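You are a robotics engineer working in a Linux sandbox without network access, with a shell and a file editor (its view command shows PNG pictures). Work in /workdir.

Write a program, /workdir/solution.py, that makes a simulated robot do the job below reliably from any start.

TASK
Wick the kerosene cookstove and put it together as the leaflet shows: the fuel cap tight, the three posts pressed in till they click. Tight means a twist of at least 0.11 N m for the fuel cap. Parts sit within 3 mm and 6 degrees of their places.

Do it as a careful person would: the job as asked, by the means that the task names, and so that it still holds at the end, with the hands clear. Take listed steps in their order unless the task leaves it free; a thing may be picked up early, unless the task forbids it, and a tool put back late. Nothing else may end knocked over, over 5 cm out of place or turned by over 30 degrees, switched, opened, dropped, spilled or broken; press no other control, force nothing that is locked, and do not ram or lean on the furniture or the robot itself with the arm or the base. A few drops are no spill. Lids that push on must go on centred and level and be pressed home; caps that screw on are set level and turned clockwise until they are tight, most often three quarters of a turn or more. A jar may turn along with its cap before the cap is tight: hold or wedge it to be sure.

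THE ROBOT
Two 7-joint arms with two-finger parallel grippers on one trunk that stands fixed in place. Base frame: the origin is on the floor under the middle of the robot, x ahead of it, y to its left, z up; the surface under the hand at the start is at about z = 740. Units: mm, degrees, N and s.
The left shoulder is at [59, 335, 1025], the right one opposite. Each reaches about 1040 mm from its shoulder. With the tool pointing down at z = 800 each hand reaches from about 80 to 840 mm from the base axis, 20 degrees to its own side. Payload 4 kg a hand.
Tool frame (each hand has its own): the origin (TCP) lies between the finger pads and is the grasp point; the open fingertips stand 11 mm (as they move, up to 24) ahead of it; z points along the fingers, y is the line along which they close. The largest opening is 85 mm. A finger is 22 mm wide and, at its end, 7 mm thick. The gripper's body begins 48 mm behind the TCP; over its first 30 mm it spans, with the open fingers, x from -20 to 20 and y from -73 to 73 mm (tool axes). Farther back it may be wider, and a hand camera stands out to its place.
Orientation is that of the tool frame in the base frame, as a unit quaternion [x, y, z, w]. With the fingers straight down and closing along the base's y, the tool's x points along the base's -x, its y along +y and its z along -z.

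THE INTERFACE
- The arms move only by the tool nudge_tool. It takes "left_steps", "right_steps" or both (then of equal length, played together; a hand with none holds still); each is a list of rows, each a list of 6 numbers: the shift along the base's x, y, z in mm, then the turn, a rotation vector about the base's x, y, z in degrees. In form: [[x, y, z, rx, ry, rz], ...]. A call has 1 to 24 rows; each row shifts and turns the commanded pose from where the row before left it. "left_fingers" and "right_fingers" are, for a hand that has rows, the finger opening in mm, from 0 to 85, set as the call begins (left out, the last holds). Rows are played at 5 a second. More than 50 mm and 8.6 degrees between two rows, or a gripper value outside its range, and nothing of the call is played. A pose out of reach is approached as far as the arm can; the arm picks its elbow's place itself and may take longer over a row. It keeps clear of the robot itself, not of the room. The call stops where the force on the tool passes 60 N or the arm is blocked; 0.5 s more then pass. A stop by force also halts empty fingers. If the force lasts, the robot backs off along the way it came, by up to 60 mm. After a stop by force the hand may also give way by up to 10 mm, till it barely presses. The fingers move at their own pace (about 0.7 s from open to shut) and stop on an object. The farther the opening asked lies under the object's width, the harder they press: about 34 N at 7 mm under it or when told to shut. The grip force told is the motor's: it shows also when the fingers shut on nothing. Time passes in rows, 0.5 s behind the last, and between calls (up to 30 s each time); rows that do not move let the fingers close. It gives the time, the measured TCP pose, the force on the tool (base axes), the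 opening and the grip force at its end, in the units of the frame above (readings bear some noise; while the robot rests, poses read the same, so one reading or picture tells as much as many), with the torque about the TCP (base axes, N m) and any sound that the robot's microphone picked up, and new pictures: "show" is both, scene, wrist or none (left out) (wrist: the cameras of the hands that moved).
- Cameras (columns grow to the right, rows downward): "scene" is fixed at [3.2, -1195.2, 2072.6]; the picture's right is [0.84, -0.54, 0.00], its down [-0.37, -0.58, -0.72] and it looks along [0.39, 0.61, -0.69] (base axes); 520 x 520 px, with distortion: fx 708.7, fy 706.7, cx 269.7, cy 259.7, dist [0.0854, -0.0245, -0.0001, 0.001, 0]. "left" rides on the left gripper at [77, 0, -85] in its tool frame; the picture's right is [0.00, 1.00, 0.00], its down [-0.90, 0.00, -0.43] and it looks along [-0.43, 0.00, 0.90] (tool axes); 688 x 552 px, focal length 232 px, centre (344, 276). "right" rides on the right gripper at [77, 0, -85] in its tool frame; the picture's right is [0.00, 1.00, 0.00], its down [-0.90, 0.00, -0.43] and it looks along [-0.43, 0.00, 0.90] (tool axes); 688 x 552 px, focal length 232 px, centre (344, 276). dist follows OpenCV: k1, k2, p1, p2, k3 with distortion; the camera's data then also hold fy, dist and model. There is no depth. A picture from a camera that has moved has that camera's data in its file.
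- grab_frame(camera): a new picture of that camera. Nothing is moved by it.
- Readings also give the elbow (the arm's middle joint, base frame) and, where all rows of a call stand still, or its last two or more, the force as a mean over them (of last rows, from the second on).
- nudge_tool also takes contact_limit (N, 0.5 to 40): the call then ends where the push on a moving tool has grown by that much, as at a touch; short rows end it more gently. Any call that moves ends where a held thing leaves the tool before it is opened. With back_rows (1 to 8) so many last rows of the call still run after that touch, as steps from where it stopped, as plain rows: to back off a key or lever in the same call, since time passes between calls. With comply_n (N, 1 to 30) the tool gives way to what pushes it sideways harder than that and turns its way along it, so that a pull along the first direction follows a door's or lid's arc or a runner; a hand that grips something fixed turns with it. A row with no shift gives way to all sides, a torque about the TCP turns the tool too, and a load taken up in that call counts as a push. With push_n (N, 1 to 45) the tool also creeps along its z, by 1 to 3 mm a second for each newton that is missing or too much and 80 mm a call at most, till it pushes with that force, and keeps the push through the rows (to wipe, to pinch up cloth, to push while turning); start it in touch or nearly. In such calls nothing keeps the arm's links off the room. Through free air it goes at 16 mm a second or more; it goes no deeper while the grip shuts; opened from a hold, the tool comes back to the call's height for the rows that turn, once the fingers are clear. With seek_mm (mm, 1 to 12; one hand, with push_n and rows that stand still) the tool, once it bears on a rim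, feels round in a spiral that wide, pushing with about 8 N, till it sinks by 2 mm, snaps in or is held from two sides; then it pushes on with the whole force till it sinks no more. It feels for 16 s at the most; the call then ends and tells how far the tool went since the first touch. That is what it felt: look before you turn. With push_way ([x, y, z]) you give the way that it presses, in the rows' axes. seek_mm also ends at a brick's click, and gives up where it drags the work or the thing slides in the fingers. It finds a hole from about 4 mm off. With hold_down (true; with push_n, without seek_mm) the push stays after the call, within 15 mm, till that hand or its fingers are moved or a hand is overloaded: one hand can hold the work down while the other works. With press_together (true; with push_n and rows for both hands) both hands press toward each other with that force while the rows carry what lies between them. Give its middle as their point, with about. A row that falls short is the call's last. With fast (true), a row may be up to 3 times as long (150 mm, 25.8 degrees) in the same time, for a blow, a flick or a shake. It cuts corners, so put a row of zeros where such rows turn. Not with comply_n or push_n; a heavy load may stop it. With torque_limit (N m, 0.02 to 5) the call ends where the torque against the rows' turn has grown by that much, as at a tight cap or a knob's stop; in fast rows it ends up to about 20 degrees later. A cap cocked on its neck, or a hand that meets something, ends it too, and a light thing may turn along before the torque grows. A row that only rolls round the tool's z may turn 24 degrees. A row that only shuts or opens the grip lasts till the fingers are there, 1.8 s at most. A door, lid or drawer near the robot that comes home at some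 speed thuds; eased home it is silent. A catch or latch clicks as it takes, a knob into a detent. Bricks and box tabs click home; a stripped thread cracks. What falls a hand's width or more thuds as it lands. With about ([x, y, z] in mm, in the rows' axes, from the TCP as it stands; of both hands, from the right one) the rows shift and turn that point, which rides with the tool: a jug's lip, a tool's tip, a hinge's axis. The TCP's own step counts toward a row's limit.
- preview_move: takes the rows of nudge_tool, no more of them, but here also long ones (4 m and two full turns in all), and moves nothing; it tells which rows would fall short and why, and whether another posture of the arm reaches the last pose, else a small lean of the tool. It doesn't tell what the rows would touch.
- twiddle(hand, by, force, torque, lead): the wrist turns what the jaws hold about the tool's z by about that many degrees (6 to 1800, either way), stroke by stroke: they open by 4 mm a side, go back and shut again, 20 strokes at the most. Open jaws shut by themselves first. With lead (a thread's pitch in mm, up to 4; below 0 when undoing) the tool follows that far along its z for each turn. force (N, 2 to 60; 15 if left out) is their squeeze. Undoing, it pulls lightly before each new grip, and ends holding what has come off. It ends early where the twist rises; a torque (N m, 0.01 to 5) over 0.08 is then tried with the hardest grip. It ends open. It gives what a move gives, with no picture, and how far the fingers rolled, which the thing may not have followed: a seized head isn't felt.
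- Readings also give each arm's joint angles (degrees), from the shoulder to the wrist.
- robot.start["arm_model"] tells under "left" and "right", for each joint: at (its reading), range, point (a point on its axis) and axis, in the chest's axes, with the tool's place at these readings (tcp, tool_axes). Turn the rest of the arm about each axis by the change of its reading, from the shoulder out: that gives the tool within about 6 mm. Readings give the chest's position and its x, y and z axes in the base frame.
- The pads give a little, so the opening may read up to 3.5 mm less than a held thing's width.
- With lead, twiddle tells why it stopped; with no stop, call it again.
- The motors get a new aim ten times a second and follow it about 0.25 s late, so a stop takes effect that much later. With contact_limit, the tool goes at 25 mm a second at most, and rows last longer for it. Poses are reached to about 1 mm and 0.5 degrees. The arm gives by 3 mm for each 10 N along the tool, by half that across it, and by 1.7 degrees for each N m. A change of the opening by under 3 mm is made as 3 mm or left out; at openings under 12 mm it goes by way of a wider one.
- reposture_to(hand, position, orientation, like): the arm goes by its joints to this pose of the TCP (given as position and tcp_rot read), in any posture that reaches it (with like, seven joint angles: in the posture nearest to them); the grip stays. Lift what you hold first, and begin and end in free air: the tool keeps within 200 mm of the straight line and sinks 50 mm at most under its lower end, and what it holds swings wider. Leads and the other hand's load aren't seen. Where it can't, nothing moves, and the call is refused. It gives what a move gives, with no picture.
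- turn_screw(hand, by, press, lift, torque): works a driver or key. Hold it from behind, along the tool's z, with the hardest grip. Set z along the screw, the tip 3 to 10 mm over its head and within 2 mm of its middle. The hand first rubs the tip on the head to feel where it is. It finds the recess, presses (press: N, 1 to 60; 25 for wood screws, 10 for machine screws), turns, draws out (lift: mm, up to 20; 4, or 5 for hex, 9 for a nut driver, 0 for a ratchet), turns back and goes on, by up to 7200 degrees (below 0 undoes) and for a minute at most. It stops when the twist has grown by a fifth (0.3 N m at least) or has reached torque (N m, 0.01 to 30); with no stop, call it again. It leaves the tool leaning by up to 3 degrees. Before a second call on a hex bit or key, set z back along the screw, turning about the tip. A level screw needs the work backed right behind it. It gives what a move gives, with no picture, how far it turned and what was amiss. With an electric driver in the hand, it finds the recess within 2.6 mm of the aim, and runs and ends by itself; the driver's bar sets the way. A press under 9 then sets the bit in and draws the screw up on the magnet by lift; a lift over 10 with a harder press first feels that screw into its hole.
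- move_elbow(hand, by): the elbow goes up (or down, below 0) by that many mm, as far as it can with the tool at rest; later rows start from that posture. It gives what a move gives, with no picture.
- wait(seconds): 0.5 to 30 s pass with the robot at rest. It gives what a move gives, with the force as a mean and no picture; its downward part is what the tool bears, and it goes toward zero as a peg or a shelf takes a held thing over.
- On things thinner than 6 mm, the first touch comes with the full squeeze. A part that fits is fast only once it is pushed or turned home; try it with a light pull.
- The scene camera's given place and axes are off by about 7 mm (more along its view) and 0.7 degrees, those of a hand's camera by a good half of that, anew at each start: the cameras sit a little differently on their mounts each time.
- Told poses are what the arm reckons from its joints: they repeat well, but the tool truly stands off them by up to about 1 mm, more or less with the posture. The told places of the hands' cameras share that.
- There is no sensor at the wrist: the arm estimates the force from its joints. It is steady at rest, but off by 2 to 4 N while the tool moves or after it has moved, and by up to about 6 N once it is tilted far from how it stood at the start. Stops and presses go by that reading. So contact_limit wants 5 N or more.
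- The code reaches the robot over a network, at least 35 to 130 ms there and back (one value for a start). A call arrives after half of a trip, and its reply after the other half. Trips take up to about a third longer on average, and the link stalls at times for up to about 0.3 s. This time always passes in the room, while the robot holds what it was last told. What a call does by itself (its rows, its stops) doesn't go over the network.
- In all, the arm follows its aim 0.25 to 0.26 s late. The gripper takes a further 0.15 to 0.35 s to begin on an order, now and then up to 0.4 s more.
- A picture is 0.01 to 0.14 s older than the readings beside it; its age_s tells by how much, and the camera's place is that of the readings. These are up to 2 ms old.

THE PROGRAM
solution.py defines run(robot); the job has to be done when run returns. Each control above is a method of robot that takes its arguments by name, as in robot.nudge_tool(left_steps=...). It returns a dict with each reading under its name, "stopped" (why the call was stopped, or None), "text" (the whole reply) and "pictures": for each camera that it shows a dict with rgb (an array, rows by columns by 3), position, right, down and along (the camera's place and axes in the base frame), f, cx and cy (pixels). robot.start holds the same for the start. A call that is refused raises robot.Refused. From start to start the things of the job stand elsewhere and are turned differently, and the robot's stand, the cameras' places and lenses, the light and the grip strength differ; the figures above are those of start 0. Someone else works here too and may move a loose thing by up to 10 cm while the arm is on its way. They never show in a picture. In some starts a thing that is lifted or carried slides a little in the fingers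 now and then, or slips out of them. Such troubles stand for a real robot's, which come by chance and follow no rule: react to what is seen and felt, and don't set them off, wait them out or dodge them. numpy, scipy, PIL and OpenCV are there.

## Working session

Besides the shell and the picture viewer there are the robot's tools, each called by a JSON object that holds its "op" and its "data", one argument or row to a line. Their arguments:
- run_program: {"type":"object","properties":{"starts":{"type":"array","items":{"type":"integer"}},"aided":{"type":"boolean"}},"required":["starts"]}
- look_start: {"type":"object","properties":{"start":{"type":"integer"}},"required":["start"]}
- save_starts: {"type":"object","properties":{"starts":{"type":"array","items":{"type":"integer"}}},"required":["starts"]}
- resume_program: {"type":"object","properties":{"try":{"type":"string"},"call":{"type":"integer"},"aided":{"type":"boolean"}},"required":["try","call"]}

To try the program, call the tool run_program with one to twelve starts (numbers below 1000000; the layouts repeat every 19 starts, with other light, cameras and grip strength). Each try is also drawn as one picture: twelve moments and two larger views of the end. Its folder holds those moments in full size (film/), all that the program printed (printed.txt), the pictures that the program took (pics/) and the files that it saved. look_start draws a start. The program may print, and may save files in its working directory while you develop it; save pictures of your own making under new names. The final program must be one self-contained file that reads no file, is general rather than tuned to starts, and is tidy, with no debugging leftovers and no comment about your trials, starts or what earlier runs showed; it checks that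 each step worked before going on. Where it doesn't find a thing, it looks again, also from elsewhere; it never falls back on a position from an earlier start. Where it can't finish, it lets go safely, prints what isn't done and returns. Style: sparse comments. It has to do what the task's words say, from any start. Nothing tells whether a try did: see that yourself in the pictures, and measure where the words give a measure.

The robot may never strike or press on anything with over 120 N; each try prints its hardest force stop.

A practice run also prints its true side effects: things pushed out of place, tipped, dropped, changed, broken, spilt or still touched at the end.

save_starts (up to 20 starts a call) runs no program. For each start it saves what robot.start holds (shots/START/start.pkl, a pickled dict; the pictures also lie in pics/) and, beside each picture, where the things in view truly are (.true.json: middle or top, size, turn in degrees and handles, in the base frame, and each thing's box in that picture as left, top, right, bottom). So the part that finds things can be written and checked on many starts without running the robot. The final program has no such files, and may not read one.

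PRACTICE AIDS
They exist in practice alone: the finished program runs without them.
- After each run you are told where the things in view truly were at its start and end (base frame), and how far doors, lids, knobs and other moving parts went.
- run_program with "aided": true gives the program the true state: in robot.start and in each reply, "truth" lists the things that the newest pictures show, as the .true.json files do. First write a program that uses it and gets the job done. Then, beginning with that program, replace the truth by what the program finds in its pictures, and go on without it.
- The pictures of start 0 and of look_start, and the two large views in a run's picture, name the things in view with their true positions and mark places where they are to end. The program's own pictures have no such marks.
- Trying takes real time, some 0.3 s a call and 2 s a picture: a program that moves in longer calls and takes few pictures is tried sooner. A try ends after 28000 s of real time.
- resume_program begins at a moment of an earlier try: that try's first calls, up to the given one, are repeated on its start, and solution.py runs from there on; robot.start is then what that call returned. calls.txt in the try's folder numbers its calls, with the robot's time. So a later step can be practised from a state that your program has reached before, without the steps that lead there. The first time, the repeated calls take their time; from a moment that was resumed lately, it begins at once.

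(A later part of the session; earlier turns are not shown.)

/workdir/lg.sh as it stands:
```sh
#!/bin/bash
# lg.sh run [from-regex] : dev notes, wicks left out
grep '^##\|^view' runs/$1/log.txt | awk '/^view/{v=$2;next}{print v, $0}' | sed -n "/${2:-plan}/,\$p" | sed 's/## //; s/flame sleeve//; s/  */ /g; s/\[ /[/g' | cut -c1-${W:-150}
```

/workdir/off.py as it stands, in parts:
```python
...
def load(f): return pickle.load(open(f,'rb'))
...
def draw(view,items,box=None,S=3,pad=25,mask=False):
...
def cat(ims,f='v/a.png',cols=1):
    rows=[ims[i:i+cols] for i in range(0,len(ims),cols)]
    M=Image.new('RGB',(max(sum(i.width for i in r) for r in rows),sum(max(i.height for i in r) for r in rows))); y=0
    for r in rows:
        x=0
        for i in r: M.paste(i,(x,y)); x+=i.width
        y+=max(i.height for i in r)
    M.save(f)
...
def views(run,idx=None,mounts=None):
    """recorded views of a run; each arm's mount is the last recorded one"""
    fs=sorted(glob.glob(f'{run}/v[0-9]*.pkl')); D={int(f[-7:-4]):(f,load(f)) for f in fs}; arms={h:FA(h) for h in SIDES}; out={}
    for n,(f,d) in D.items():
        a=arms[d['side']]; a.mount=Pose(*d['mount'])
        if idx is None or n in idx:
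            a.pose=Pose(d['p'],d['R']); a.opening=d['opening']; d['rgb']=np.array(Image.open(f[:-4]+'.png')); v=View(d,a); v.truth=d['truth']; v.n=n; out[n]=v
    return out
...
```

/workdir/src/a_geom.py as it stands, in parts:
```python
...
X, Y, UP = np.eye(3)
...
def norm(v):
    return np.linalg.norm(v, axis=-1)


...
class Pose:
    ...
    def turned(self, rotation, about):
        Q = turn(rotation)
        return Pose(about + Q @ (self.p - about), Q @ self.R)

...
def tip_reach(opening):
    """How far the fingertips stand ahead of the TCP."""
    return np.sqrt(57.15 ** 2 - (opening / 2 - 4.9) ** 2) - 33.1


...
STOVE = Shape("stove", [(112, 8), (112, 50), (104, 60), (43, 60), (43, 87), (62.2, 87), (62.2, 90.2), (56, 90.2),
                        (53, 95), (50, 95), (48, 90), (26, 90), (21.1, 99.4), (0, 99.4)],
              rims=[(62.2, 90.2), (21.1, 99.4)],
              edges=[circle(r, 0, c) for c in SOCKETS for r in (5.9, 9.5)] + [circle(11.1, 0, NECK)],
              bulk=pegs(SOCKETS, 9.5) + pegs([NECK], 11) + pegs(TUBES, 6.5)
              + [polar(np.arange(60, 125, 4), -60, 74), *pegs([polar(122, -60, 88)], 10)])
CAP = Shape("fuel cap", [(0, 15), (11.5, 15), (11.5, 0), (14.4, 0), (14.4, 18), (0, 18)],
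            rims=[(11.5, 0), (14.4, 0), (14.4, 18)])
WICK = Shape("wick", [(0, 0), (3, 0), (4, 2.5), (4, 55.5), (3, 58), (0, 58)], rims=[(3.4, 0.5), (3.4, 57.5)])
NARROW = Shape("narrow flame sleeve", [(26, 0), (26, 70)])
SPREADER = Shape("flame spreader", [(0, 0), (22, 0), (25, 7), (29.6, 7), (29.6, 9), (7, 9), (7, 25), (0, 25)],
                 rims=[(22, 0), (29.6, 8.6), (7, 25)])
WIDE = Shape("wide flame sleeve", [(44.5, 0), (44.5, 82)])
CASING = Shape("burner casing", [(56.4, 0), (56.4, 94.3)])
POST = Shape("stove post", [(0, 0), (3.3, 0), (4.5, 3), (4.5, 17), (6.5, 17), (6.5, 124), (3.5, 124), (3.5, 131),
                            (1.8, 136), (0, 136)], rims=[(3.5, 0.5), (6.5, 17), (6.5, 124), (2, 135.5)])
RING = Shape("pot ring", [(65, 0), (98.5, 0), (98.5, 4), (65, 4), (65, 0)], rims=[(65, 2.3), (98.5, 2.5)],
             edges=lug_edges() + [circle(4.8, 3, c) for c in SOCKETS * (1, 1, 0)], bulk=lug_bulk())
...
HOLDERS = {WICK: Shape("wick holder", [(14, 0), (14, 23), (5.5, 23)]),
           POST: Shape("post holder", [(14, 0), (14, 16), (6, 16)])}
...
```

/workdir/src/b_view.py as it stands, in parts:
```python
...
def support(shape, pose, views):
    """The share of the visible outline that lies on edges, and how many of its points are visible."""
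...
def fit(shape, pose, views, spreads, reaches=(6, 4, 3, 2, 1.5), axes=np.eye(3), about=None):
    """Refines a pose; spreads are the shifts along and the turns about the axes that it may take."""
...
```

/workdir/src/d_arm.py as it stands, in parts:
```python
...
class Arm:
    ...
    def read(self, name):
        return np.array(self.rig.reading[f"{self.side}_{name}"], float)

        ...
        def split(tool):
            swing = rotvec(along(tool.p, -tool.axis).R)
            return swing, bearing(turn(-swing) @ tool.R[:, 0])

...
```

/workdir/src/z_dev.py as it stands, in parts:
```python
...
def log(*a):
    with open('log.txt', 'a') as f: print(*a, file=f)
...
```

View /workdir/v/a.png

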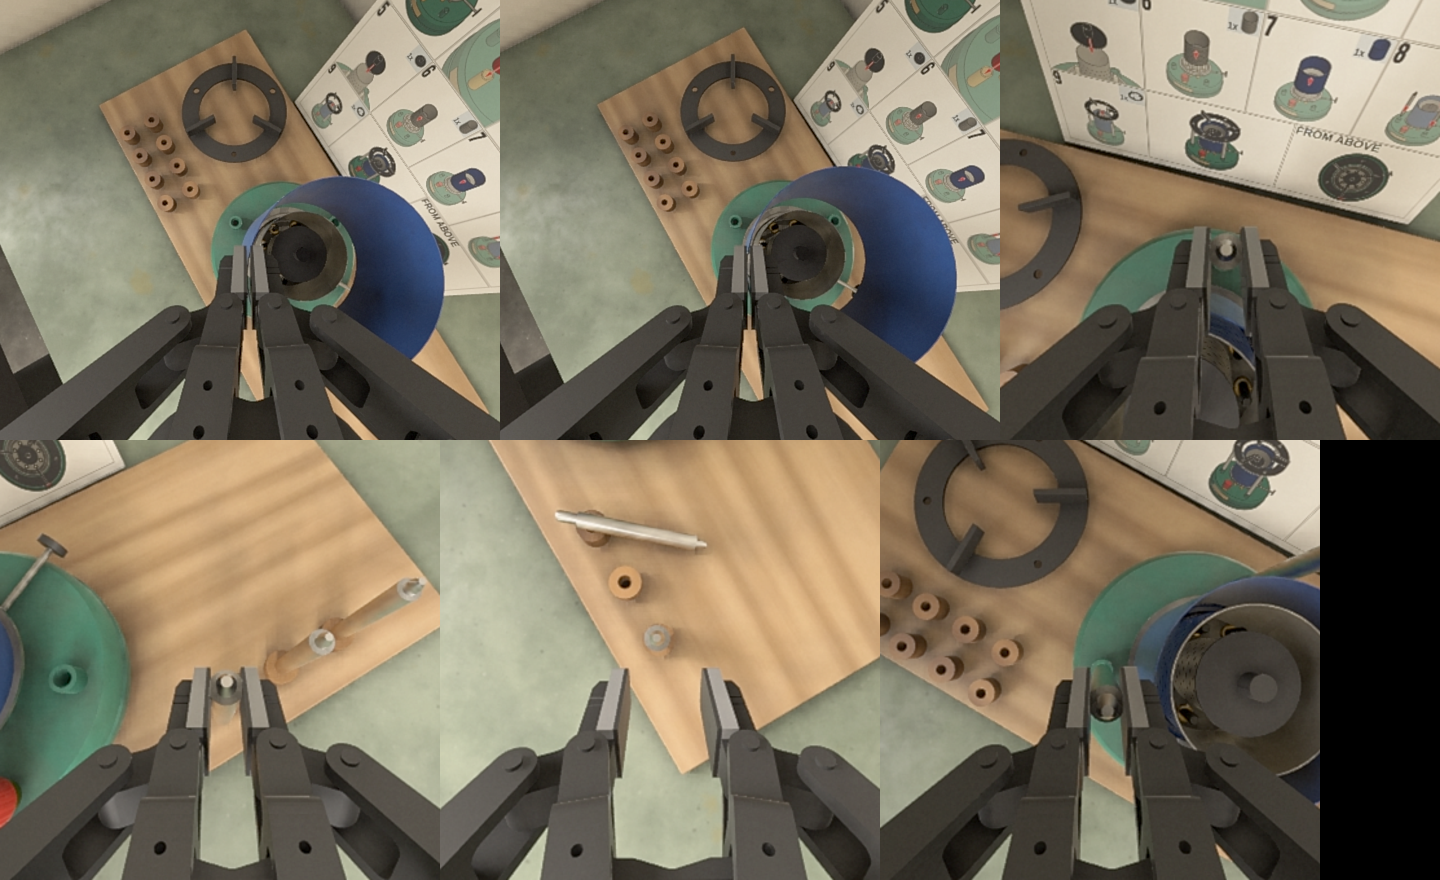

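```bash
cd /workdir && grep -E '^46[5-8] ' runs/015_start31/log.txt | cut -c1-420; for r in 015_start20 015_start32 015_start34 015_start37 014_start5; do echo $r; grep -B2 push_n runs/$r/log.txt | grep -v '^#-\|^--' | sed "s/{'push_n': //; s/, 'push_way': \[0, 0, -1\]}//; s/ q \[[^]]*\]//;s/ t [0-9.]* ([0-9.]*)//; s/, / /g" | cut -c1-190; done
```

```text
465 nudge r 13 {'contact_limit': 7.0} t 739.6 (7.8) [797.9, 37.9, 943.7] F [-0.8, -1.3, 4.0] T [0.07, 0.03, 0.42] o 14.0 q [33, 52, 7, 56, 7, 32, -20] 
466 nudge r 4 {'push_n': 18, 'push_way': [0, 0, -1]} t 741.0 (5.3) [800.6, 38.7, 943.0] F [-1.0, -2.5, 13.3] T [0.16, -0.41, 0.47] o 14.0 q [33, 52, 8, 58, 7, 29, -20] 
467 nudge r 4 {'push_n': 25, 'push_way': [0, 0, -1]} t 742.5 (5.2) [801.9, 38.8, 942.4] F [-2.8, -3.0, 22.0] T [-0.09, -0.36, 0.27] o 14.0 q [33, 52, 8, 59, 7, 27, -21] 
468 nudge r 4 {'push_n': 32, 'push_way': [0, 0, -1]} t 744.4 (7.5) [802.1, 38.9, 942.5] F [-2.2, -2.3, 1.1] T [0.04, -0.11, 0.25] o 14.0 q [34, 51, 9, 60, 8, 26, -21] ['stops so far: 1', 'stopped in row 4 (right hand): the arm was blocked; the commanded pose is now the measured one']
015_start20
## lower stove post [0. 0. 0.] [-0.2  0.1  1.7]
367 nudge l 4 18 [751.0 41.3 942.8] F [1.0 1.1 15.6] T [-0.03 0.34 0.02] o 13.1 
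368 nudge l 4 25 [750.6 41.7 941.3] F [-3.8 3.4 22.3] T [-0.05 0.22 -0.09] o 13.1 ['heard: snap']
## lower stove post [0. 0. 0.] [0.9 0.1 2.1]
391 nudge l 4 18 [630.8 112.0 940.3] F [0.2 1.2 16.8] T [-0.12 0.17 -0.15] o 13.7 
392 nudge l 4 25 [630.5 112.3 939.4] F [-3.9 2.5 24.5] T [0.02 0.15 -0.05] o 13.7 ['heard: snap']
## lower stove post [0. 0. 0.] [ 0.3 -0.1  1.8]
414 nudge r 4 18 [631.5 -33.8 940.1] F [-0.3 -2.5 15.6] T [0.27 0.18 0.11] o 13.7 
415 nudge r 4 25 [629.9 -34.9 938.5] F [-6.6 -5.1 23.0] T [0.22 0.23 0.06] o 13.7 ['heard: snap']
015_start32
## lower stove post [0. 0. 0.] [1.1 0.3 2.1]
357 nudge r 4 18 [705.3 -109.9 940.3] F [-1.5 -0.4 16.3] T [-0.2 -0.06 -0.04] o 13.6 
358 nudge r 4 25 [704.3 -110.0 938.8] F [-7.3 -2.8 23.0] T [-0.23 -0.18 -0.09] o 13.6 ['heard: snap']
## lower stove post [0. 0. 0.] [ 0.4 -0.4  1.9]
379 nudge r 4 18 [580.6 -36.8 939.9] F [-2.5 -2.7 16.2] T [0.11 -0.08 0.1] o 13.6 
380 nudge r 4 25 [580.4 -37.1 938.9] F [-5.7 -3.9 23.7] T [0.02 -0.17 0.09] o 13.6 ['heard: snap']
## lower stove post [0. 0. 0.] [-0.3  0.2  3.1]
400 nudge r 4 18 [584.6 -181.1 935.7] F [-2.3 0.5 16.9] T [0.0 0.06 -0.02] o 14.0 
401 nudge r 4 25 [584.6 -180.1 934.3] F [-4.4 0.1 22.5] T [0.05 -0.02 -0.04] o 14.0 ['heard: snap']
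015_start34
## lower stove post [0. 0. 0.] [0.1 0.7 1.4]
418 nudge r 4 18 [798.5 37.8 942.5] F [-4.2 -1.0 14.9] T [-0.2 0.19 0.02] o 14.0 ['heard: snap']
## lower stove post [2. 0. 0.] [-1.6 -0.5  1.6]
444 nudge r 4 18 [675.3 107.6 942.7] F [-2.7 -0.5 14.9] T [-0.26 -0.09 -0.01] o 14.0 
445 nudge r 4 25 [677.1 108.3 942.2] F [-2.9 -0.3 21.6] T [-0.23 -0.27 -0.08] o 14.0 
446 nudge r 4 32 [676.3 108.3 938.1] F [-9.1 -3.3 29.4] T [-0.28 -0.19 -0.03] o 14.0 ['heard: snap']
## lower stove post [0. 0. 0.] [-0.2 -0.1  1.5]
467 nudge r 4 18 [681.1 -33.2 939.7] F [-3.4 0.0 16.2] T [-0.24 0.05 -0.01] o 13.6 
468 nudge r 4 25 [680.6 -33.0 938.8] F [-8.4 -1.1 23.5] T [-0.17 -0.16 -0.05] o 13.6 ['heard: snap']
015_start37
## lower stove post [2. 0. 0.] [-1.7 -0.2  1.9]
467 nudge l 4 18 [797.5 86.2 943.6] F [-1.2 3.2 15.7] T [0.05 -0.1 0.29] o 13.2 
468 nudge l 4 25 [798.0 86.3 942.0] F [-4.9 3.9 23.2] T [0.09 -0.31 0.26] o 13.2 ['heard: snap']
## lower stove post [0. 0. 0.] [-0.2  0.2  1.1]
491 nudge l 4 18 [681.1 168.7 942.1] F [0.2 1.4 15.6] T [-0.3 0.38 -0.01] o 14.1 
492 nudge l 4 25 [682.1 167.0 941.4] F [0.1 -0.1 24.2] T [-0.39 0.5 -0.01] o 14.1 
493 nudge l 4 32 [680.4 168.3 938.2] F [-7.1 3.2 28.3] T [-0.42 0.42 -0.07] o 14.1 ['heard: snap']
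## lower stove post [0. 0. 0.] [0.2 0.4 1.3]
515 nudge r 4 18 [678.9 13.3 942.1] F [-1.4 -0.7 15.4] T [0.26 0.04 -0.03] o 13.5 
516 nudge r 4 25 [680.7 15.0 941.2] F [-1.7 0.3 22.6] T [0.26 -0.05 -0.07] o 13.5 
517 nudge r 4 32 [678.1 13.1 940.2] F [-10.1 -5.6 30.6] T [0.33 -0.12 -0.06] o 13.5 ['heard: snap']
014_start5
```

```bash
cd /workdir && for r in 015_start20 015_start32 015_start34 015_start37; do echo $r; ./lg.sh $r plan | grep ' load ' | grep -v wick | sed 's/nominal err/N/; s/fit err/F/; s/ load//'; done; echo; grep -h '## load wick' runs/015*/log.txt | sed 's/## load wick//; s/nominal err/N/; s/fit err/F/; s/  */ /g; s/\[ /[/g' | awk 'NR%3==0'; grep -h '^## lower' runs/015_start{20,32,34,37}/log.txt | grep -v '\[0. 0. 0.\]' | sed 's/  */ /g'
```

```text
015_start20
20 fuel cap 0.43/28 [0.1 -0. -0. ] [0. 0.2 0. ] N[0.6 -0.5 -0.3] tilt 0.1/3 F[0.7 -0.5 -0.2] tilt 0.3/3
48 narrow 0.43/95 [-0.3 0.1 -0.9] [-0. -0.5 0. ] N[0.7 -0.2 0. ] tilt 0.0/0 F[0.6 -0.4 0.8] tilt 0.5/0
51 flame spreader 0.72/39 [-0.6 0.1 0. ] [-0. -0.1 0. ] N[0.1 -0.5 0.9] tilt 0.3/0 F[-0.2 -0.9 0.7] tilt 0.2/0
54 wide 0.16/87 [0.1 0.3 0.2] [-0.3 0.2 -0. ] N[3.4 2.1 2.5] tilt 0.1/1 F[3.4 1.9 2.3] tilt 0.4/1
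57 burner casing 0.67/77 [0.1 2. -0.4] [-1.4 -0.1 -0. ] N[-0.1 0.2 1.3] tilt 0.2/1 F[0.6 -0.4 1.7] tilt 1.1/1
60 stove post 0.57/48 [0.8 0.3 0.8] [0. 0.3 -0. ] N[-1. 0.5 0.6] tilt 0.3/0 F[-0.4 0.1 0.3] tilt 0.5/0
63 stove post 0.41/50 [1.1 0.1 0. ] [-0. 0.6 0. ] N[0.2 -0.2 0.6] tilt 0.1/0 F[0.5 -0.3 0.8] tilt 0.7/0
66 stove post 0.49/44 [1. 0.1 0.3] [0. 0.6 -0. ] N[-123.8 -73. 34.4] tilt 0.1/0 F[-123.4 -72.8 34.4] tilt 0.7/0
69 pot ring 0.74/105 [-0.1 0.2 -0.2] [-0.6 -0.2 -0. ] N[0.3 -0.2 0.2] tilt 0.5/0 F[0.1 -0.3 0.4] tilt 0.9/0
015_start32
20 fuel cap 0.40/28 [0.2 0.1 0.5] [0. 0.6 0. ] N[-1.2 -0.1 -0.1] tilt 0.3/0 F[-1. -0.2 -0.6] tilt 0.4/0
48 narrow 0.63/68 [0.6 0.1 0.8] [-0. 0.4 0. ] N[1.5 1.5 1.5] tilt 0.1/1 F[1.4 0.8 1.4] tilt 0.3/1
51 flame spreader 0.69/39 [-0.2 0.2 -0.2] [-0. -0.2 -0. ] N[-0.1 -0.2 0.1] tilt 0.1/0 F[-0.3 -0.3 0.3] tilt 0.2/0
54 wide 0.49/116 [-1.1 0.1 0.5] [0.1 -0.5 -0. ] N[0.2 0.1 0.9] tilt 0.2/0 F[-0.4 0.2 0.2] tilt 0.5/0
57 burner casing 0.62/80 [-0.4 -0.1 -0.1] [0.1 -0.4 0. ] N[-0. 0.8 0.2] tilt 0.4/1 F[-0.1 0.9 0.1] tilt 0.5/1
60 stove post 0.53/47 [0.1 0.1 -0. ] [0. 0. 0.] N[1.2 -0.7 0.1] tilt 0.2/0 F[1.2 -0.8 0.1] tilt 0.2/0
63 stove post 0.50/47 [0.8 0.2 -0.2] [-0. 0.5 0. ] N[0.5 -0.6 -0.4] tilt 0.2/0 F[0.5 -0.8 0. ] tilt 0.7/0
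66 stove post 0.64/38 [1.6 0.1 -0.9] [-0. 1. -0.] N[-124.2 -72.4 34.4] tilt 0.1/0 F[-124. -72.1 35.3] tilt 1.0/0
69 pot ring 0.72/105 [-0.5 -0. -0.2] [-0.1 -0.1 0. ] N[0.8 0.1 -0.4] tilt 0.1/0 F[0.3 0.2 -0.3] tilt 0.2/0
015_start34
20 fuel cap 0.36/29 [-0.1 0. -0.1] [0. 0.3 -0. ] N[0. -0.3 -0.3] tilt 0.3/0 F[-0.1 -0.4 -0.2] tilt 0.4/0
48 narrow 0.67/68 [0.3 0. -0.9] [0. -0.1 -0. ] N[-0.4 -0.2 -0.7] tilt 0.3/0 F[-0.6 -0.3 0.3] tilt 0.3/0
51 flame spreader 0.64/33 [0.7 -0.1 1.4] [0. 1.9 -0. ] N[0. -1.3 0.6] tilt 0.1/3 F[0.2 -0.2 0.4] tilt 1.9/3
54 wide 0.33/71 [-0.1 -1.4 -1.2] [1.1 0.2 0. ] N[1.3 -1.2 -2.8] tilt 0.4/3 F[0.4 -0.7 -1.7] tilt 0.8/3
57 burner casing 0.67/73 [-0.6 1.4 -1.5] [-1.1 -0.2 -0. ] N[1.2 0.7 -0.4] tilt 0.5/1 F[1.1 -0.6 0.5] tilt 1.3/1
60 stove post 0.64/58 [0.7 0. 0.9] [-0. 0.3 0. ] N[-1.4 -0. 2.1] tilt 0.1/0 F[-0.6 0.2 1.8] tilt 0.3/0
63 stove post 0.37/51 [-0.9 -0.1 0.1] [0. -0.8 -0. ] N[-1.1 -0.8 0.8] tilt 0.1/0 F[-1. -0.6 0.2] tilt 0.8/0
66 stove post 0.52/49 [0.6 0.1 0.1] [0. 0.3 -0. ] N[-124.7 -71.9 34.5] tilt 0.1/0 F[-124.5 -71.9 34.5] tilt 0.4/0
69 pot ring 0.75/104 [-0.1 -0.1 -0.5] [0.1 0.1 -0. ] N[-0.6 0.1 0.1] tilt 0.2/0 F[-0.9 0.2 0.6] tilt 0.4/0
015_start37
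20 wide 0.43/67 [-0.8 -1.7 -1.8] [1.6 -0.5 0. ] N[1.1 1.6 -0.3] tilt 0.1/2 F[-0.3 1.2 0.6] tilt 1.5/2
22 fuel cap 0.53/17 [0.3 -0. 0.4] [0. -0. -0.] N[-0.8 0.3 0.5] tilt 0.4/2 F[-0.3 0.2 0.4] tilt 0.3/2
50 narrow 0.14/52 [0.6 0.1 -1.1] [-0. 0.9 -0. ] N[-0.8 -0.6 1.7] tilt 0.3/3 F[-1.5 -0.4 1.8] tilt 0.8/3
53 flame spreader 0.68/38 [0.3 0. 0.4] [0. -0.1 -0. ] N[-1.3 -0.2 -0.7] tilt 0.2/0 F[-0.8 0. -0.9] tilt 0.3/0
56 wide 0.50/72 [-1. -1.3 -1.6] [1.1 -0.4 0. ] N[0.5 -0.8 0.3] tilt 0.3/3 F[-0.9 -0.6 1.3] tilt 0.9/3
59 burner casing 0.47/71 [-2.2 1.1 -1.8] [-0.8 -1.3 -0. ] N[1.7 2.2 0.5] tilt 0.2/1 F[1.4 0.4 0.9] tilt 1.4/1
62 stove post 0.37/20 [-0.3 0. -0.1] [0. -0.3 -0. ] N[-2.4 -0.6 0.5] tilt 0.0/0 F[-2.3 -0.5 0.3] tilt 0.3/0
65 stove post 0.42/48 [1. -0.1 0.7] [-0. 0.4 0. ] N[0.1 0. -0.5] tilt 0.1/0 F[0.5 -0.5 -0.7] tilt 0.4/0
68 stove post 0.25/49 [1.1 0. 0.8] [-0. 0.5 0. ] N[-124.2 -72. 35.7] tilt 0.2/0 F[-123.7 -71.6 35.5] tilt 0.6/0
71 pot ring 0.34/104 [0.1 -0. 0.3] [0. -0.6 -0. ] N[-0.2 -0.3 2.2] tilt 0.1/2 F[0.1 -0.3 1.9] tilt 0.5/2

 0.27/6 [-0. 0. -0.1] [-0. 0. 0.] N[-0. -1.1 0.7] tilt 0.1/0 F[-0.1 -1. 0.8] tilt 0.1/0
 0.21/6 [-0. 0. -0.2] [-0. 0.1 0. ] N[0.7 -0.2 0.1] tilt 0.2/0 F[0.6 -0.2 0.3] tilt 0.3/0
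 0.44/9 [0. -0. -0.2] [0. 0.2 0. ] N[-0.5 0.1 0.7] tilt 0.2/1 F[-0.7 0.1 0.9] tilt 0.0/1
 0.34/9 [-0.2 0. -0.2] [0. -0.1 -0. ] N[0.4 0. -1.1] tilt 0.2/0 F[0.2 -0. -0.9] tilt 0.1/0
 0.48/11 [0.1 -0. 0.3] [-0. -0.1 0. ] N[-0.5 0.1 -0.7] tilt 0.1/0 F[-0.3 0. -1. ] tilt 0.0/0
 0.24/6 [0.1 0. 0.3] [0. -0.1 -0. ] N[0.1 -0.8 -0.7] tilt 0.1/1 F[0.2 -0.6 -1. ] tilt 0.2/1
 0.27/8 [-0. -0. -0.3] [0. 0.2 -0. ] N[-0.3 1. 0.2] tilt 0.1/1 F[-0.5 1.1 0.5] tilt 0.2/1
 0.37/8 [0.1 0. 0. ] [-0. 0.1 0. ] N[0.8 -0.3 0.4] tilt 0.1/0 F[0.8 -0.4 0.4] tilt 0.1/0
 0.50/13 [0.5 0.1 0.2] [-0. 0.5 0. ] N[0.4 0.9 0.2] tilt 0.1/0 F[0.4 0.6 0.2] tilt 0.4/0
 0.51/12 [-0. -0. 0.1] [-0. -0.1 0. ] N[-0.2 0.1 0.5] tilt 0.1/0 F[-0.1 0.2 0.4] tilt 0.2/0
 0.39/11 [0.1 -0. 0.4] [-0. -0.1 0. ] N[-0. 0.1 -0.7] tilt 0.2/1 F[0.2 0.1 -1. ] tilt 0.2/1
 0.21/10 [-0. 0. -0.] [-0. 0. 0.] N[0.2 -0.4 -0.6] tilt 0.2/1 F[0.2 -0.5 -0.6] tilt 0.2/1
 0.38/8 [0. -0. -0.1] [0. 0. -0.] N[0.7 -0.4 -0.5] tilt 0.2/0 F[0.7 -0.4 -0.4] tilt 0.1/0
## lower wide flame sleeve [2. 0. 0.] [-2.1 -0.4 5.9]
## lower wide flame sleeve [-2. 0. 0.] [2. 0.6 5.7]
## lower wide flame sleeve [1. 1.7 0. ] [-0.6 -1.9 5.5]
## lower wide flame sleeve [-1. -1.7 0. ] [0.2 1.8 5.9]
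## lower wide flame sleeve [-1. 1.7 0. ] [ 1.6 -1.6 5.6]
## lower wide flame sleeve [ 1. -1.7 0. ] [-1. 1.9 5.8]
## lower wide flame sleeve [4. 0. 0.] [-3.6 -1.2 5.9]
## lower wide flame sleeve [-4. 0. 0.] [4.1 0.6 5.8]
## lower wide flame sleeve [2.8 2.8 0. ] [-2.2 -3.6 3. ]
## lower stove post [2. 0. 0.] [-1.6 -0.5 1.6]
## lower narrow flame sleeve [2. 0. 0.] [1. 0.4 1.7]
## lower wide flame sleeve [2. 0. 0.] [-1.4 -0.4 6.7]
## lower wide flame sleeve [-2. 0. 0.] [2.2 0.1 8. ]
## lower wide flame sleeve [1. 1.7 0. ] [ 0.2 -1.3 2.2]
## lower stove post [2. 0. 0.] [-1.7 -0.2 1.9]
```

```bash
cd /workdir && python - <<'E'
import re,glob,numpy as np
A=[]
for f in glob.glob('runs/015*/log.txt'):
    L=open(f).read().split('\n')
    for i,l in enumerate(L):
        if l.startswith('#- aim'):
            v=[float(x) for x in re.findall(r'-?\d+\.\d*',l)]
            p=L[i-1]
            if 'push_n' in p or 'torque' in p or 'stopped' in p: continue
            m=re.match(r'\d+ nudge . (\d+)',p)
            if m: A.append((int(m.group(1)),'contact' in p,*v))
A=np.array(A); n=np.linalg.norm(A[:,2:5],axis=1); r=np.linalg.norm(A[:,5:],axis=1)
for name,k in (('one row',A[:,0]==1),('multi',(A[:,0]>1)&(A[:,1]==0)),('contact',A[:,1]==1)):
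    print(name,k.sum(),np.percentile(n[k],[50,90,99]).round(2),np.percentile(np.linalg.norm(A[k,2:4],axis=1),[50,90,99]).round(2),np.percentile(r[k],[50,90,99]).round(2))
E
grep -h -A1 'contact_limit' runs/015_start34/log.txt | grep -v '^--' | grep -o "\['.*\|aim.*" | sed 's/[0-9.]\+/#/g' | cut -c1-200 | grep -v aim | sort | uniq -c; sed -n 460,468p runs/015_start31/calls.txt | cut -c1-250
```

```text
one row 679 [ 0.62  1.61 20.19] [0.41 0.92 2.62] [0.22 0.44 1.31]
multi 1093 [ 0.75  1.51 25.15] [0.51 1.2  2.85] [0.22 0.5  1.83]
contact 308 [0.88 3.19 5.17] [0.45 0.92 2.35] [0.24 0.41 0.58]
460 732.2 s nudge_tool
461 733.7 s nudge_tool
462 733.8 s grab_frame
463 735.6 s nudge_tool
464 736.4 s nudge_tool
465 739.6 s nudge_tool
466 741.0 s nudge_tool
467 742.5 s nudge_tool
468 744.4 s nudge_tool
```

```bash
cd /workdir && sed -n '/^view 54 /,/^view 55 /p' runs/015_start20/log.txt | grep -v '^## load' | sed "s/ T \[[^]]*\]//; s/ q \[[^]]*\]//; s/, / /g; s/{'contact_limit': 7.0}/CL/" | cut -c1-220 | head -24; grep -h "\['" runs/015*/log.txt | grep -o "\['.*" | sed 's/[0-9.]\+/#/g' | cut -c1-200 | sort | uniq -c
```

```text
view 54 right
## stove 0.75/101 [675.2  39.3 752. ] [-0.1 -0.4  0. ]
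327 nudge r 5 CL t 540.1 (1.8) [680.0 -6.8 1020.3] F [1.0 -1.8 -0.2] o 2.0 
#- aim [ 0.1 -0.4 -0. ] [ 0.2  0.  -0.1]
328 nudge r 20 CL t 544.8 (5.7) [680.7 -6.5 954.5] F [3.1 -1.8 0.4] o 2.0 
#- aim [ 0.8 -0.1  1.2] [ 0.2  0.  -0.1]
329 nudge r 8 CL t 547.0 (5.7) [680.8 -6.1 942.6] F [3.9 -2.6 4.8] o 2.0 
#- aim [0.9 0.3 4.3] [ 0.5 -0.3 -0.2]
## lower wide flame sleeve [0. 0. 0.] [0.9 0.3 1.3]
330 nudge r 1 {'right_fingers': 13.0} t 549.1 (5.9) [680.6 -6.0 942.4] F [3.1 -2.9 1.0] o 12.8 
#- aim [0.7 0.4 4.1] [ 0.5 -0.3 -0.3]
331 nudge r 3  t 550.3 (0.9) [680.3 -7.1 964.6] F [1.2 -2.4 -2.4] o 12.8 
#- aim [ 0.4 -0.7  1.3] [0.2 0.1 0.3]
332 nudge r 2  t 551.3 (0.7) [680.3 -6.8 1004.6] F [2.2 -2.1 0.1] o 12.8 
#- aim [ 0.3 -0.2  0.8] [0.1 0.1 0.2]
view 55 right
      1 ['heard: snap', 'stops so far: #', 'stopped in row # (right hand): the arm was blocked; the commanded pose is now the measured one']
      1 ['heard: snap', 'stops so far: #']
     12 ['heard: snap']
     17 ['left hand out of reach, approached as far as the arm can: row #']
      2 ['right hand out of reach, approached as far as the arm can: row #', 'stops so far: #']
     14 ['right hand out of reach, approached as far as the arm can: row #']
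      3 ['stopped in row # (left hand): the torque grew by the amount asked; the commanded pose is now the measured one']
      1 ['stopped in row # (right hand): the torque grew by the amount asked; the commanded pose is now the measured one']
      1 ['stops so far: #', "stopped in row # (right hand): the force on the tool changed by as much as was asked; the commanded pose now lies on the row's line, as far along as "]
      7 ['stops so far: #', "stopped in row # (right hand): the force on the tool changed by as much as was asked; the commanded pose now lies on the row's line, as far along as t"]
      1 ['stops so far: #', 'stopped in row # (right hand): the arm was blocked; the commanded pose is now the measured one']
    195 ['stops so far: #']
```

```bash
cd /workdir && grep -l 'lower wide flame sleeve \[4' runs/015*/log.txt; sed -n '/^view 54 /,/^view 55 /p' runs/015_start34/log.txt | grep -v '^## load' | sed "s/ T \[[^]]*\]//; s/ q \[[^]]*\]//; s/, / /g; s/{'contact_limit': 7.0}/CL/; s/ ([0-9.]*)//;s/nudge//; s/ o [0-9.]*//" | cut -c1-160 | sed 's/\] \[.*//' | head -24;  sed -n '/^view 59 /,/^view 60 /p' runs/015_start31/log.txt | grep -v '^## load' | sed "s/ T \[[^]]*\]//; s/ q \[[^]]*\]//; s/, / /g; s/{'contact_limit': 7.0}/CL/; s/ ([0-9.]*)//;s/nudge//; s/ o [0-9.]*//" | cut -c1-260 | sed 's/\] \[ *-*[0-9].*//' | head -26
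```

```text
runs/015_start34/log.txt
view 54 right
## stove 0.79/98 [725.   40.1 752. 
347  r 5 CL t 553.4 [729.6 -4.5 1019.4] F [-1.2 -0.5 1.2] 
#- aim [-0.4  0.7 -0.7
348  r 1  t 554.1 [729.7 -4.5 1019.8] F [-1.2 -0.5 1.3] 
#- aim [-0.3  0.7 -0.3
349  r 20 CL t 558.7 [730.4 -4.5 954.0] F [-1.1 -0.2 0.0] 
#- aim [0.4 0.7 0.9
350  r 8 CL t 560.9 [730.6 -4.9 946.8] F [-1.7 1.9 2.1
#- aim [0.6 0.3 8.7
## lower wide flame sleeve [0. 0. 0.
351  r 1  t 561.6 [730.4 -4.8 951.7] F [-1.3 0.2 -1.5] 
#- aim [-0.2  0.1 -0.1
352  r 1 CL t 562.4 [727.9 -5.9 950.8] F [0.0 0.3 -0.8] 
#- aim [-0.1 -0.2  0. 
353  r 1  t 563.1 [727.8 -5.6 950.9] F [0.0 0.3 -0.9] 
#- aim [-0.2  0.1  0.1
354  r 1  t 563.9 [727.9 -5.7 950.6] F [-1.2 -0.2 0.4] 
#- aim [-0.1 -0.  -0.2
355  r 7 CL t 566.0 [727.9 -5.6 947.0] F [-0.9 0.2 0.4
#- aim [-0.1  0.1  8.9
## lower wide flame sleeve [2. 0. 0.
356  r 1  t 566.7 [727.8 -5.7 951.6] F [-2.1 1.1 -1.5] 
#- aim [-0.1 -0.1 -0.4
view 59 right
## stove 0.56/72 [724.6  40.1 752. 
358  r 5 CL t 591.2 [670.8 60.7 1036.4] F [0.9 -1.0 -0.7] 
#- aim [ 0.  -0.1 -0.7
359  r 22 CL t 596.2 [670.8 60.6 962.7] F [0.5 0.0 0.7] 
#- aim [ 0.  -0.2 -0.4
360  r 8 CL t 598.0 [670.7 61.1 959.8] F [0.0 0.0 -0.5] ["stopped in row 6 (right hand): the force on the tool changed by as much as was asked; the commanded pose now lies on the row's line as far along as t"]
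#- aim [-0.1  0.3 11.7
## lower burner casing [0. 0. 0.
361  r 1  t 598.8 [670.9 61.0 964.2] F [1.6 -0.1 -2.8] 
#- aim [ 0.2 -0.1 -0.6
362  r 1 CL t 599.8 [670.0 58.5 964.4] F [1.1 -0.3 -2.2] 
#- aim [ 0.2 -0.6  0.6
363  r 1  t 600.6 [669.7 58.9 964.0] F [1.1 0.0 -1.9] 
#- aim [-0.1 -0.2  0.2
364  r 8 CL t 602.4 [669.3 58.7 959.9] F [-0.5 0.1 1.2] ["stopped in row 6 (right hand): the force on the tool changed by as much as was asked; the commanded pose now lies on the row's line as far along as t"]
#- aim [-0.5 -0.4 11.8
## lower burner casing [2. 0. 0.
365  r 1  t 603.2 [669.8 58.7 964.6] F [1.1 0.2 -1.2] 
#- aim [ 0.5  0.  -0.3
366  r 2 CL t 604.2 [672.4 63.1 964.3] F [0.3 -0.4 -1.5] 
#- aim [0.6 0.5 0.4
367  r 1  t 605.0 [672.2 63.1 964.3] F [0.4 -0.1 -1.6] 
#- aim [0.4 0.5 0.4
368  r 1  t 605.8 [671.4 62.1 963.6] F [1.1 -0.8 -0.6] 
#- aim [-0.4 -0.5 -0.3
```

```bash
cd /workdir && cat > t11.py <<'E'
from off import *
import sys
ALL={s.name:s for s in [STOVE,CASING,RING,WIDE,NARROW,SPREADER,CAP,WICK,POST,*HOLDERS.values()]}
def cases(pat='runs/015*',names=None):
    for run in sorted(glob.glob(pat)):
        D={int(f[-7:-4]):load(f) for f in sorted(glob.glob(f'{run}/v[0-9]*.pkl'))}
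        idx=[n for n,d in D.items() if d.get('load') and (names is None or d['load'][0] in names)]
        V=views(run,idx)
        for n in idx:
            d=D[n]; v=V[n]; sh=ALL[d['load'][0]]; pose=v.tool@Pose(*d['load'][1:3])
            v.screens=[(ALL[a],Pose(p,R)) for a,p,R,f in d['things'] if norm((Pose(p,R)(ALL[a].middle)-pose.p)[:2])<170]
            L=[t for t in d['truth'] or [] if t['name']=={'wick':'cotton wick'}.get(sh.name,sh.name)]
            t=min(L,key=lambda t:norm(pose(sh.middle)-t['centre'])) if L else None
            yield run[-2:],n,v,sh,pose,t
if __name__=='__main__':
  ims=[]
  for run,n,v,sh,pose,t in cases(names=sys.argv[1].split(',')):
    tool=v.tool; pads=tool(UP*(tip_reach(v.opening)-6))
    wall=sh in (WIDE,CASING,RING)
    t0=time.time()
    spreads=(2,0.5,2,3 if wall else 0,3,0)
    starts=[pose.turned(tool.R@(a,b,0),pads)-UP*dz for a in ((0,-3,3) if wall else (0,)) for b in (0,-4,4) for dz in (0,4)]
    F=[fit(sh,p,[v],spreads,(3,2.5,2,1.5),tool.R,pads) for p in starts]
    b=max(F,key=lambda f:f.evidence)
    e=lambda p:(p(sh.middle)-t['centre']).round(1)
    print(run,n,sh.name[:6],'N %.2f'%support(sh,pose,[v])[0],e(pose),'F0 %.2f'%F[0].support,e(F[0].pose),'%.1f'%F[0].pose.tilt,'B %.2f'%b.support,e(b.pose),'%.1f/%d'%(b.pose.tilt,t['tilt']),'%.1fs'%(time.time()-t0))
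    ims.append(draw(v,[(sh,b.pose)],S=-330))
  cat(ims,cols=5)
E
python t11.py 'wide flame sleeve,burner casing' | sed 's/  */ /g; s/\[ /[/g'
```

```text
20 54 wide f N 0.14 [3.4 2.1 2.5] F0 0.25 [2.9 2.1 2.6] 1.5 B 0.56 [1. 0. 0.1] 2.1/1 0.3s
20 57 burner N 0.21 [-0.1 0.2 1.3] F0 0.68 [0.5 -0.3 1.7] 1.3 B 0.69 [0.7 -0.4 1.5] 1.3/1 0.2s
31 56 wide f N 0.36 [-0.6 0.5 -0.9] F0 0.68 [-0.9 1. -0.3] 1.5 B 0.69 [-0.9 1. -0.3] 1.5/1 0.2s
31 59 burner N 0.10 [6.1 2.4 6.1] F0 0.14 [6.4 2.5 6.3] 1.7 B 0.42 [2.7 2. 0.1] 4.0/3 0.2s
31 60 burner N 0.08 [2.9 -4.1 7.5] F0 0.12 [2.2 -4.5 8.1] 1.8 B 0.41 [3.7 -1.5 0.6] 3.1/5 0.1s
31 62 burner N 0.27 [1.6 0.8 0. ] F0 0.67 [0.8 0.3 -0.4] 0.6 B 0.67 [0.8 0.3 -0.4] 0.6/1 0.2s
32 54 wide f N 0.36 [0.2 0.1 0.9] F0 0.50 [-0.4 0. 0.2] 0.6 B 0.50 [-0.4 0. 0.2] 0.6/0 0.3s
32 57 burner N 0.54 [-0. 0.8 0.2] F0 0.62 [-0.1 0.7 0.2] 0.6 B 0.62 [-0.1 0.7 0.2] 0.6/1 0.2s
34 54 wide f N 0.24 [1.3 -1.2 -2.8] F0 0.27 [0.9 -0.7 -1.9] 0.5 B 0.71 [-0.5 0.6 -0.4] 3.5/3 0.2s
34 57 burner N 0.30 [1.2 0.7 -0.4] F0 0.70 [0.9 -0.7 0.6] 1.4 B 0.70 [0.9 -0.7 0.6] 1.4/1 0.2s
37 20 wide f N 0.15 [1.1 1.6 -0.3] F0 0.69 [-0.8 0.2 -0. ] 2.2 B 0.69 [-0.8 0.2 -0. ] 2.2/2 0.1s
37 56 wide f N 0.19 [0.5 -0.8 0.3] F0 0.47 [-0.7 -0.7 1.4] 0.9 B 0.70 [-0.2 0.7 0.5] 3.6/3 0.3s
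37 59 burner N 0.21 [1.7 2.2 0.5] F0 0.67 [0.8 -0.5 0.4] 0.9 B 0.67 [0.8 -0.6 0.2] 0.9/1 0.2s
```

View /workdir/v/a.png

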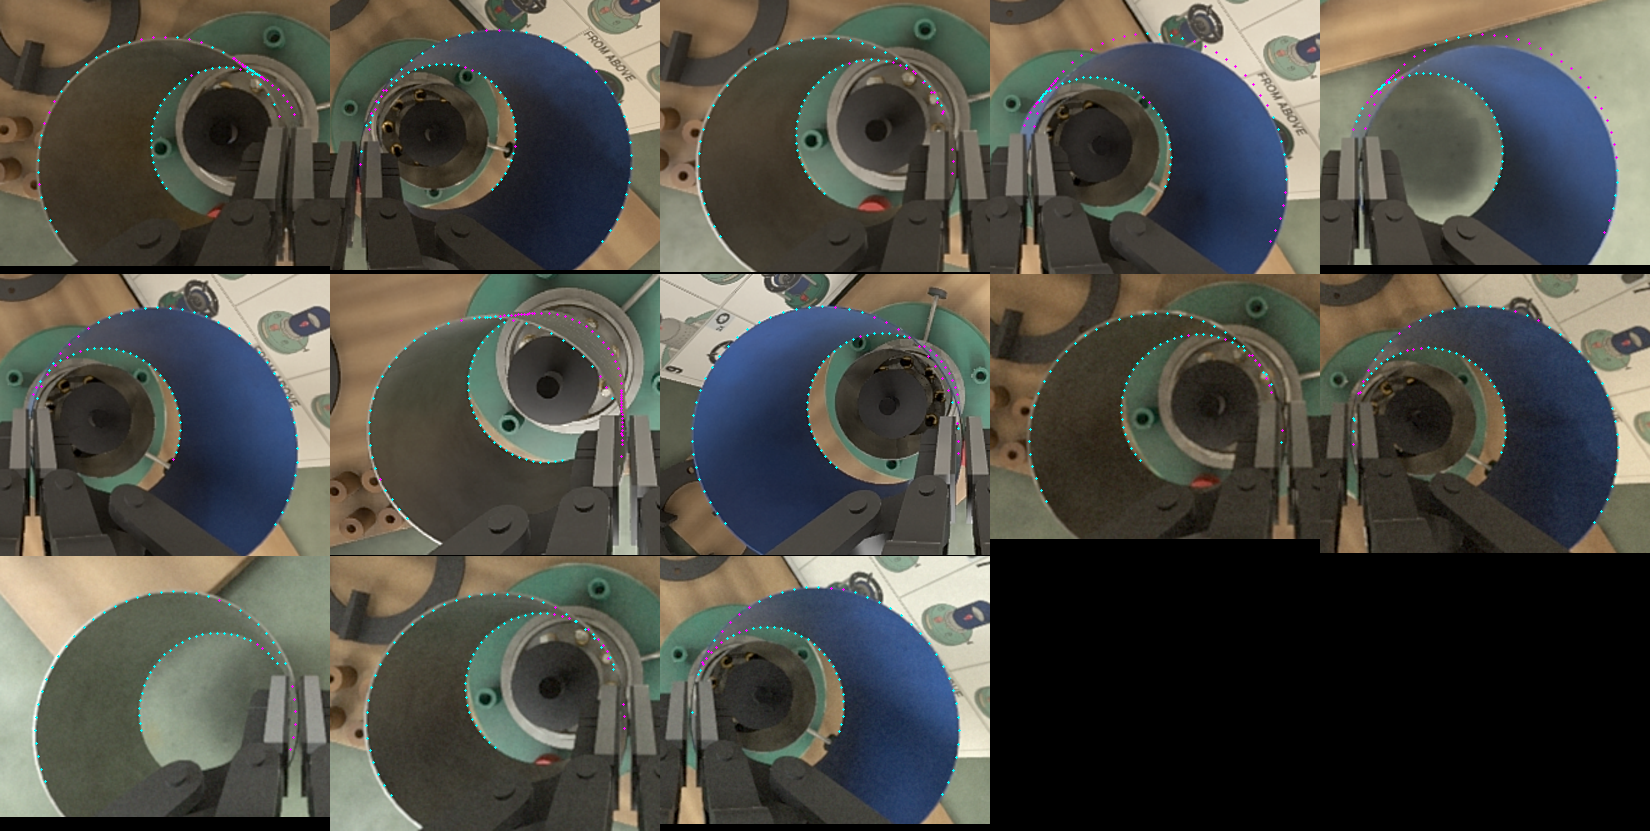

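```bash
cd /workdir && python - <<'E'
s=open('t11.py').read()
s=s.replace("F=[fit(sh,p,[v],spreads,(3,2.5,2,1.5),tool.R,pads) for p in starts]","F=[fit(sh,p,[v],spreads,r,tool.R,pads) for p in starts for r in ((3,2.5,2,1.5),(12,9,6,4,3,2,1.5))]")
s=s.replace("spreads=(2,0.5,2,3 if wall else 0,3,0)","spreads=(3,0.7,3,3 if wall else 0.5,3,0)")
open('t11.py','w').write(s)
E
python t11.py 'wide flame sleeve,burner casing' | sed 's/  */ /g; s/\[ /[/g; s/F0.*B/B/'; python t11.py 'narrow flame sleeve,pot ring,flame spreader,fuel cap' | sed 's/  */ /g; s/\[ /[/g; s/F0.*B/B/'
```

```text
20 54 wide f N 0.14 [3.4 2.1 2.5] B 0.63 [0.4 -0.3 -0.1] 1.4/1 0.7s
20 57 burner N 0.21 [-0.1 0.2 1.3] B 0.70 [0.5 -0.2 1.8] 1.4/1 0.6s
31 56 wide f N 0.36 [-0.6 0.5 -0.9] B 0.70 [-0.7 0.4 0.6] 1.6/1 0.6s
31 59 burner N 0.10 [6.1 2.4 6.1] B 0.68 [0.6 -0.2 1.1] 3.2/3 0.6s
31 60 burner N 0.08 [2.9 -4.1 7.5] B 0.72 [0.9 -0. 0.7] 4.4/5 0.3s
31 62 burner N 0.27 [1.6 0.8 0. ] B 0.68 [0.5 0.4 -0.1] 0.5/1 0.6s
32 54 wide f N 0.36 [0.2 0.1 0.9] B 0.55 [0. -1.2 1.6] 0.6/0 0.7s
32 57 burner N 0.54 [-0. 0.8 0.2] B 0.69 [-0.5 0.2 0.8] 0.8/1 0.6s
34 54 wide f N 0.24 [1.3 -1.2 -2.8] B 0.72 [-0.5 0.4 -0.1] 3.6/3 0.6s
34 57 burner N 0.30 [1.2 0.7 -0.4] B 0.71 [0.7 -0.6 0.9] 1.5/1 0.6s
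37 20 wide f N 0.15 [1.1 1.6 -0.3] B 0.79 [-0.6 -0.3 0.7] 2.3/2 0.2s
37 56 wide f N 0.19 [0.5 -0.8 0.3] B 0.72 [-0.1 0.4 1. ] 3.7/3 0.6s
37 59 burner N 0.21 [1.7 2.2 0.5] B 0.69 [0.6 -0.6 0.5] 0.9/1 0.6s
20 20 fuel c N 0.43 [0.6 -0.5 -0.3] B 0.66 [2.2 -0.9 1.9] 0.8/3 0.1s
20 48 narrow N 0.25 [0.7 -0.2 0. ] B 0.64 [1.9 0.1 2.5] 0.4/0 0.2s
20 51 flame N 0.51 [0.1 -0.5 0.9] B 0.73 [-0.3 -0.9 0.5] 0.3/0 0.2s
20 69 pot ri N 0.54 [0.3 -0.2 0.2] B 0.75 [0.1 -0.2 0.4] 0.9/0 0.9s
31 20 fuel c N 0.23 [-0.9 0.2 0.1] B 0.55 [0.6 1. 1.7] 5.0/3 0.2s
31 48 narrow N 0.26 [-1.3 -0. 0. ] B 0.68 [1.5 0.1 1.9] 0.4/0 0.1s
31 50 narrow N 0.42 [-0.3 -0.5 0. ] B 0.73 [-0.1 -0.5 1.8] 0.6/0 0.2s
31 53 flame N 0.27 [0.7 0.6 0.5] B 0.71 [-0.3 -0.2 -0.6] 0.7/1 0.2s
32 20 fuel c N 0.24 [-1.2 -0.1 -0.1] B 0.61 [1.3 -0.3 1.6] 3.6/0 0.1s
32 48 narrow N 0.42 [1.5 1.5 1.5] B 0.73 [0.8 1. 2.9] 0.4/1 0.2s
32 51 flame N 0.61 [-0.1 -0.2 0.1] B 0.69 [-0.3 -0.4 0.3] 0.2/0 0.2s
32 69 pot ri N 0.47 [0.8 0.1 -0.4] B 0.73 [0.3 0.5 -0.3] 0.7/0 0.9s
34 20 fuel c N 0.33 [0. -0.3 -0.3] B 0.65 [0.6 -0. 0.5] 5.2/0 0.1s
34 48 narrow N 0.51 [-0.4 -0.2 -0.7] B 0.71 [-0.4 -0.2 0.8] 0.3/0 0.2s
34 51 flame N 0.34 [0. -1.3 0.6] B 0.68 [0.3 0.1 -0.2] 2.7/3 0.2s
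34 69 pot ri N 0.64 [-0.6 0.1 0.1] B 0.76 [-0.9 0.3 0.6] 0.3/0 0.9s
37 22 fuel c N 0.34 [-0.8 0.3 0.5] B 0.57 [-0.3 0.1 1.3] 0.4/2 0.1s
37 50 narrow N 0.09 [-0.8 -0.6 1.7] B 0.57 [-1.7 0.2 -0.6] 1.5/3 0.2s
37 53 flame N 0.45 [-1.3 -0.2 -0.7] B 0.71 [-0.7 0.1 -0.9] 1.3/0 0.2s
37 71 pot ri N 0.29 [-0.2 -0.3 2.2] B 0.71 [0.3 -0.9 -0.2] 2.7/2 0.9s
```

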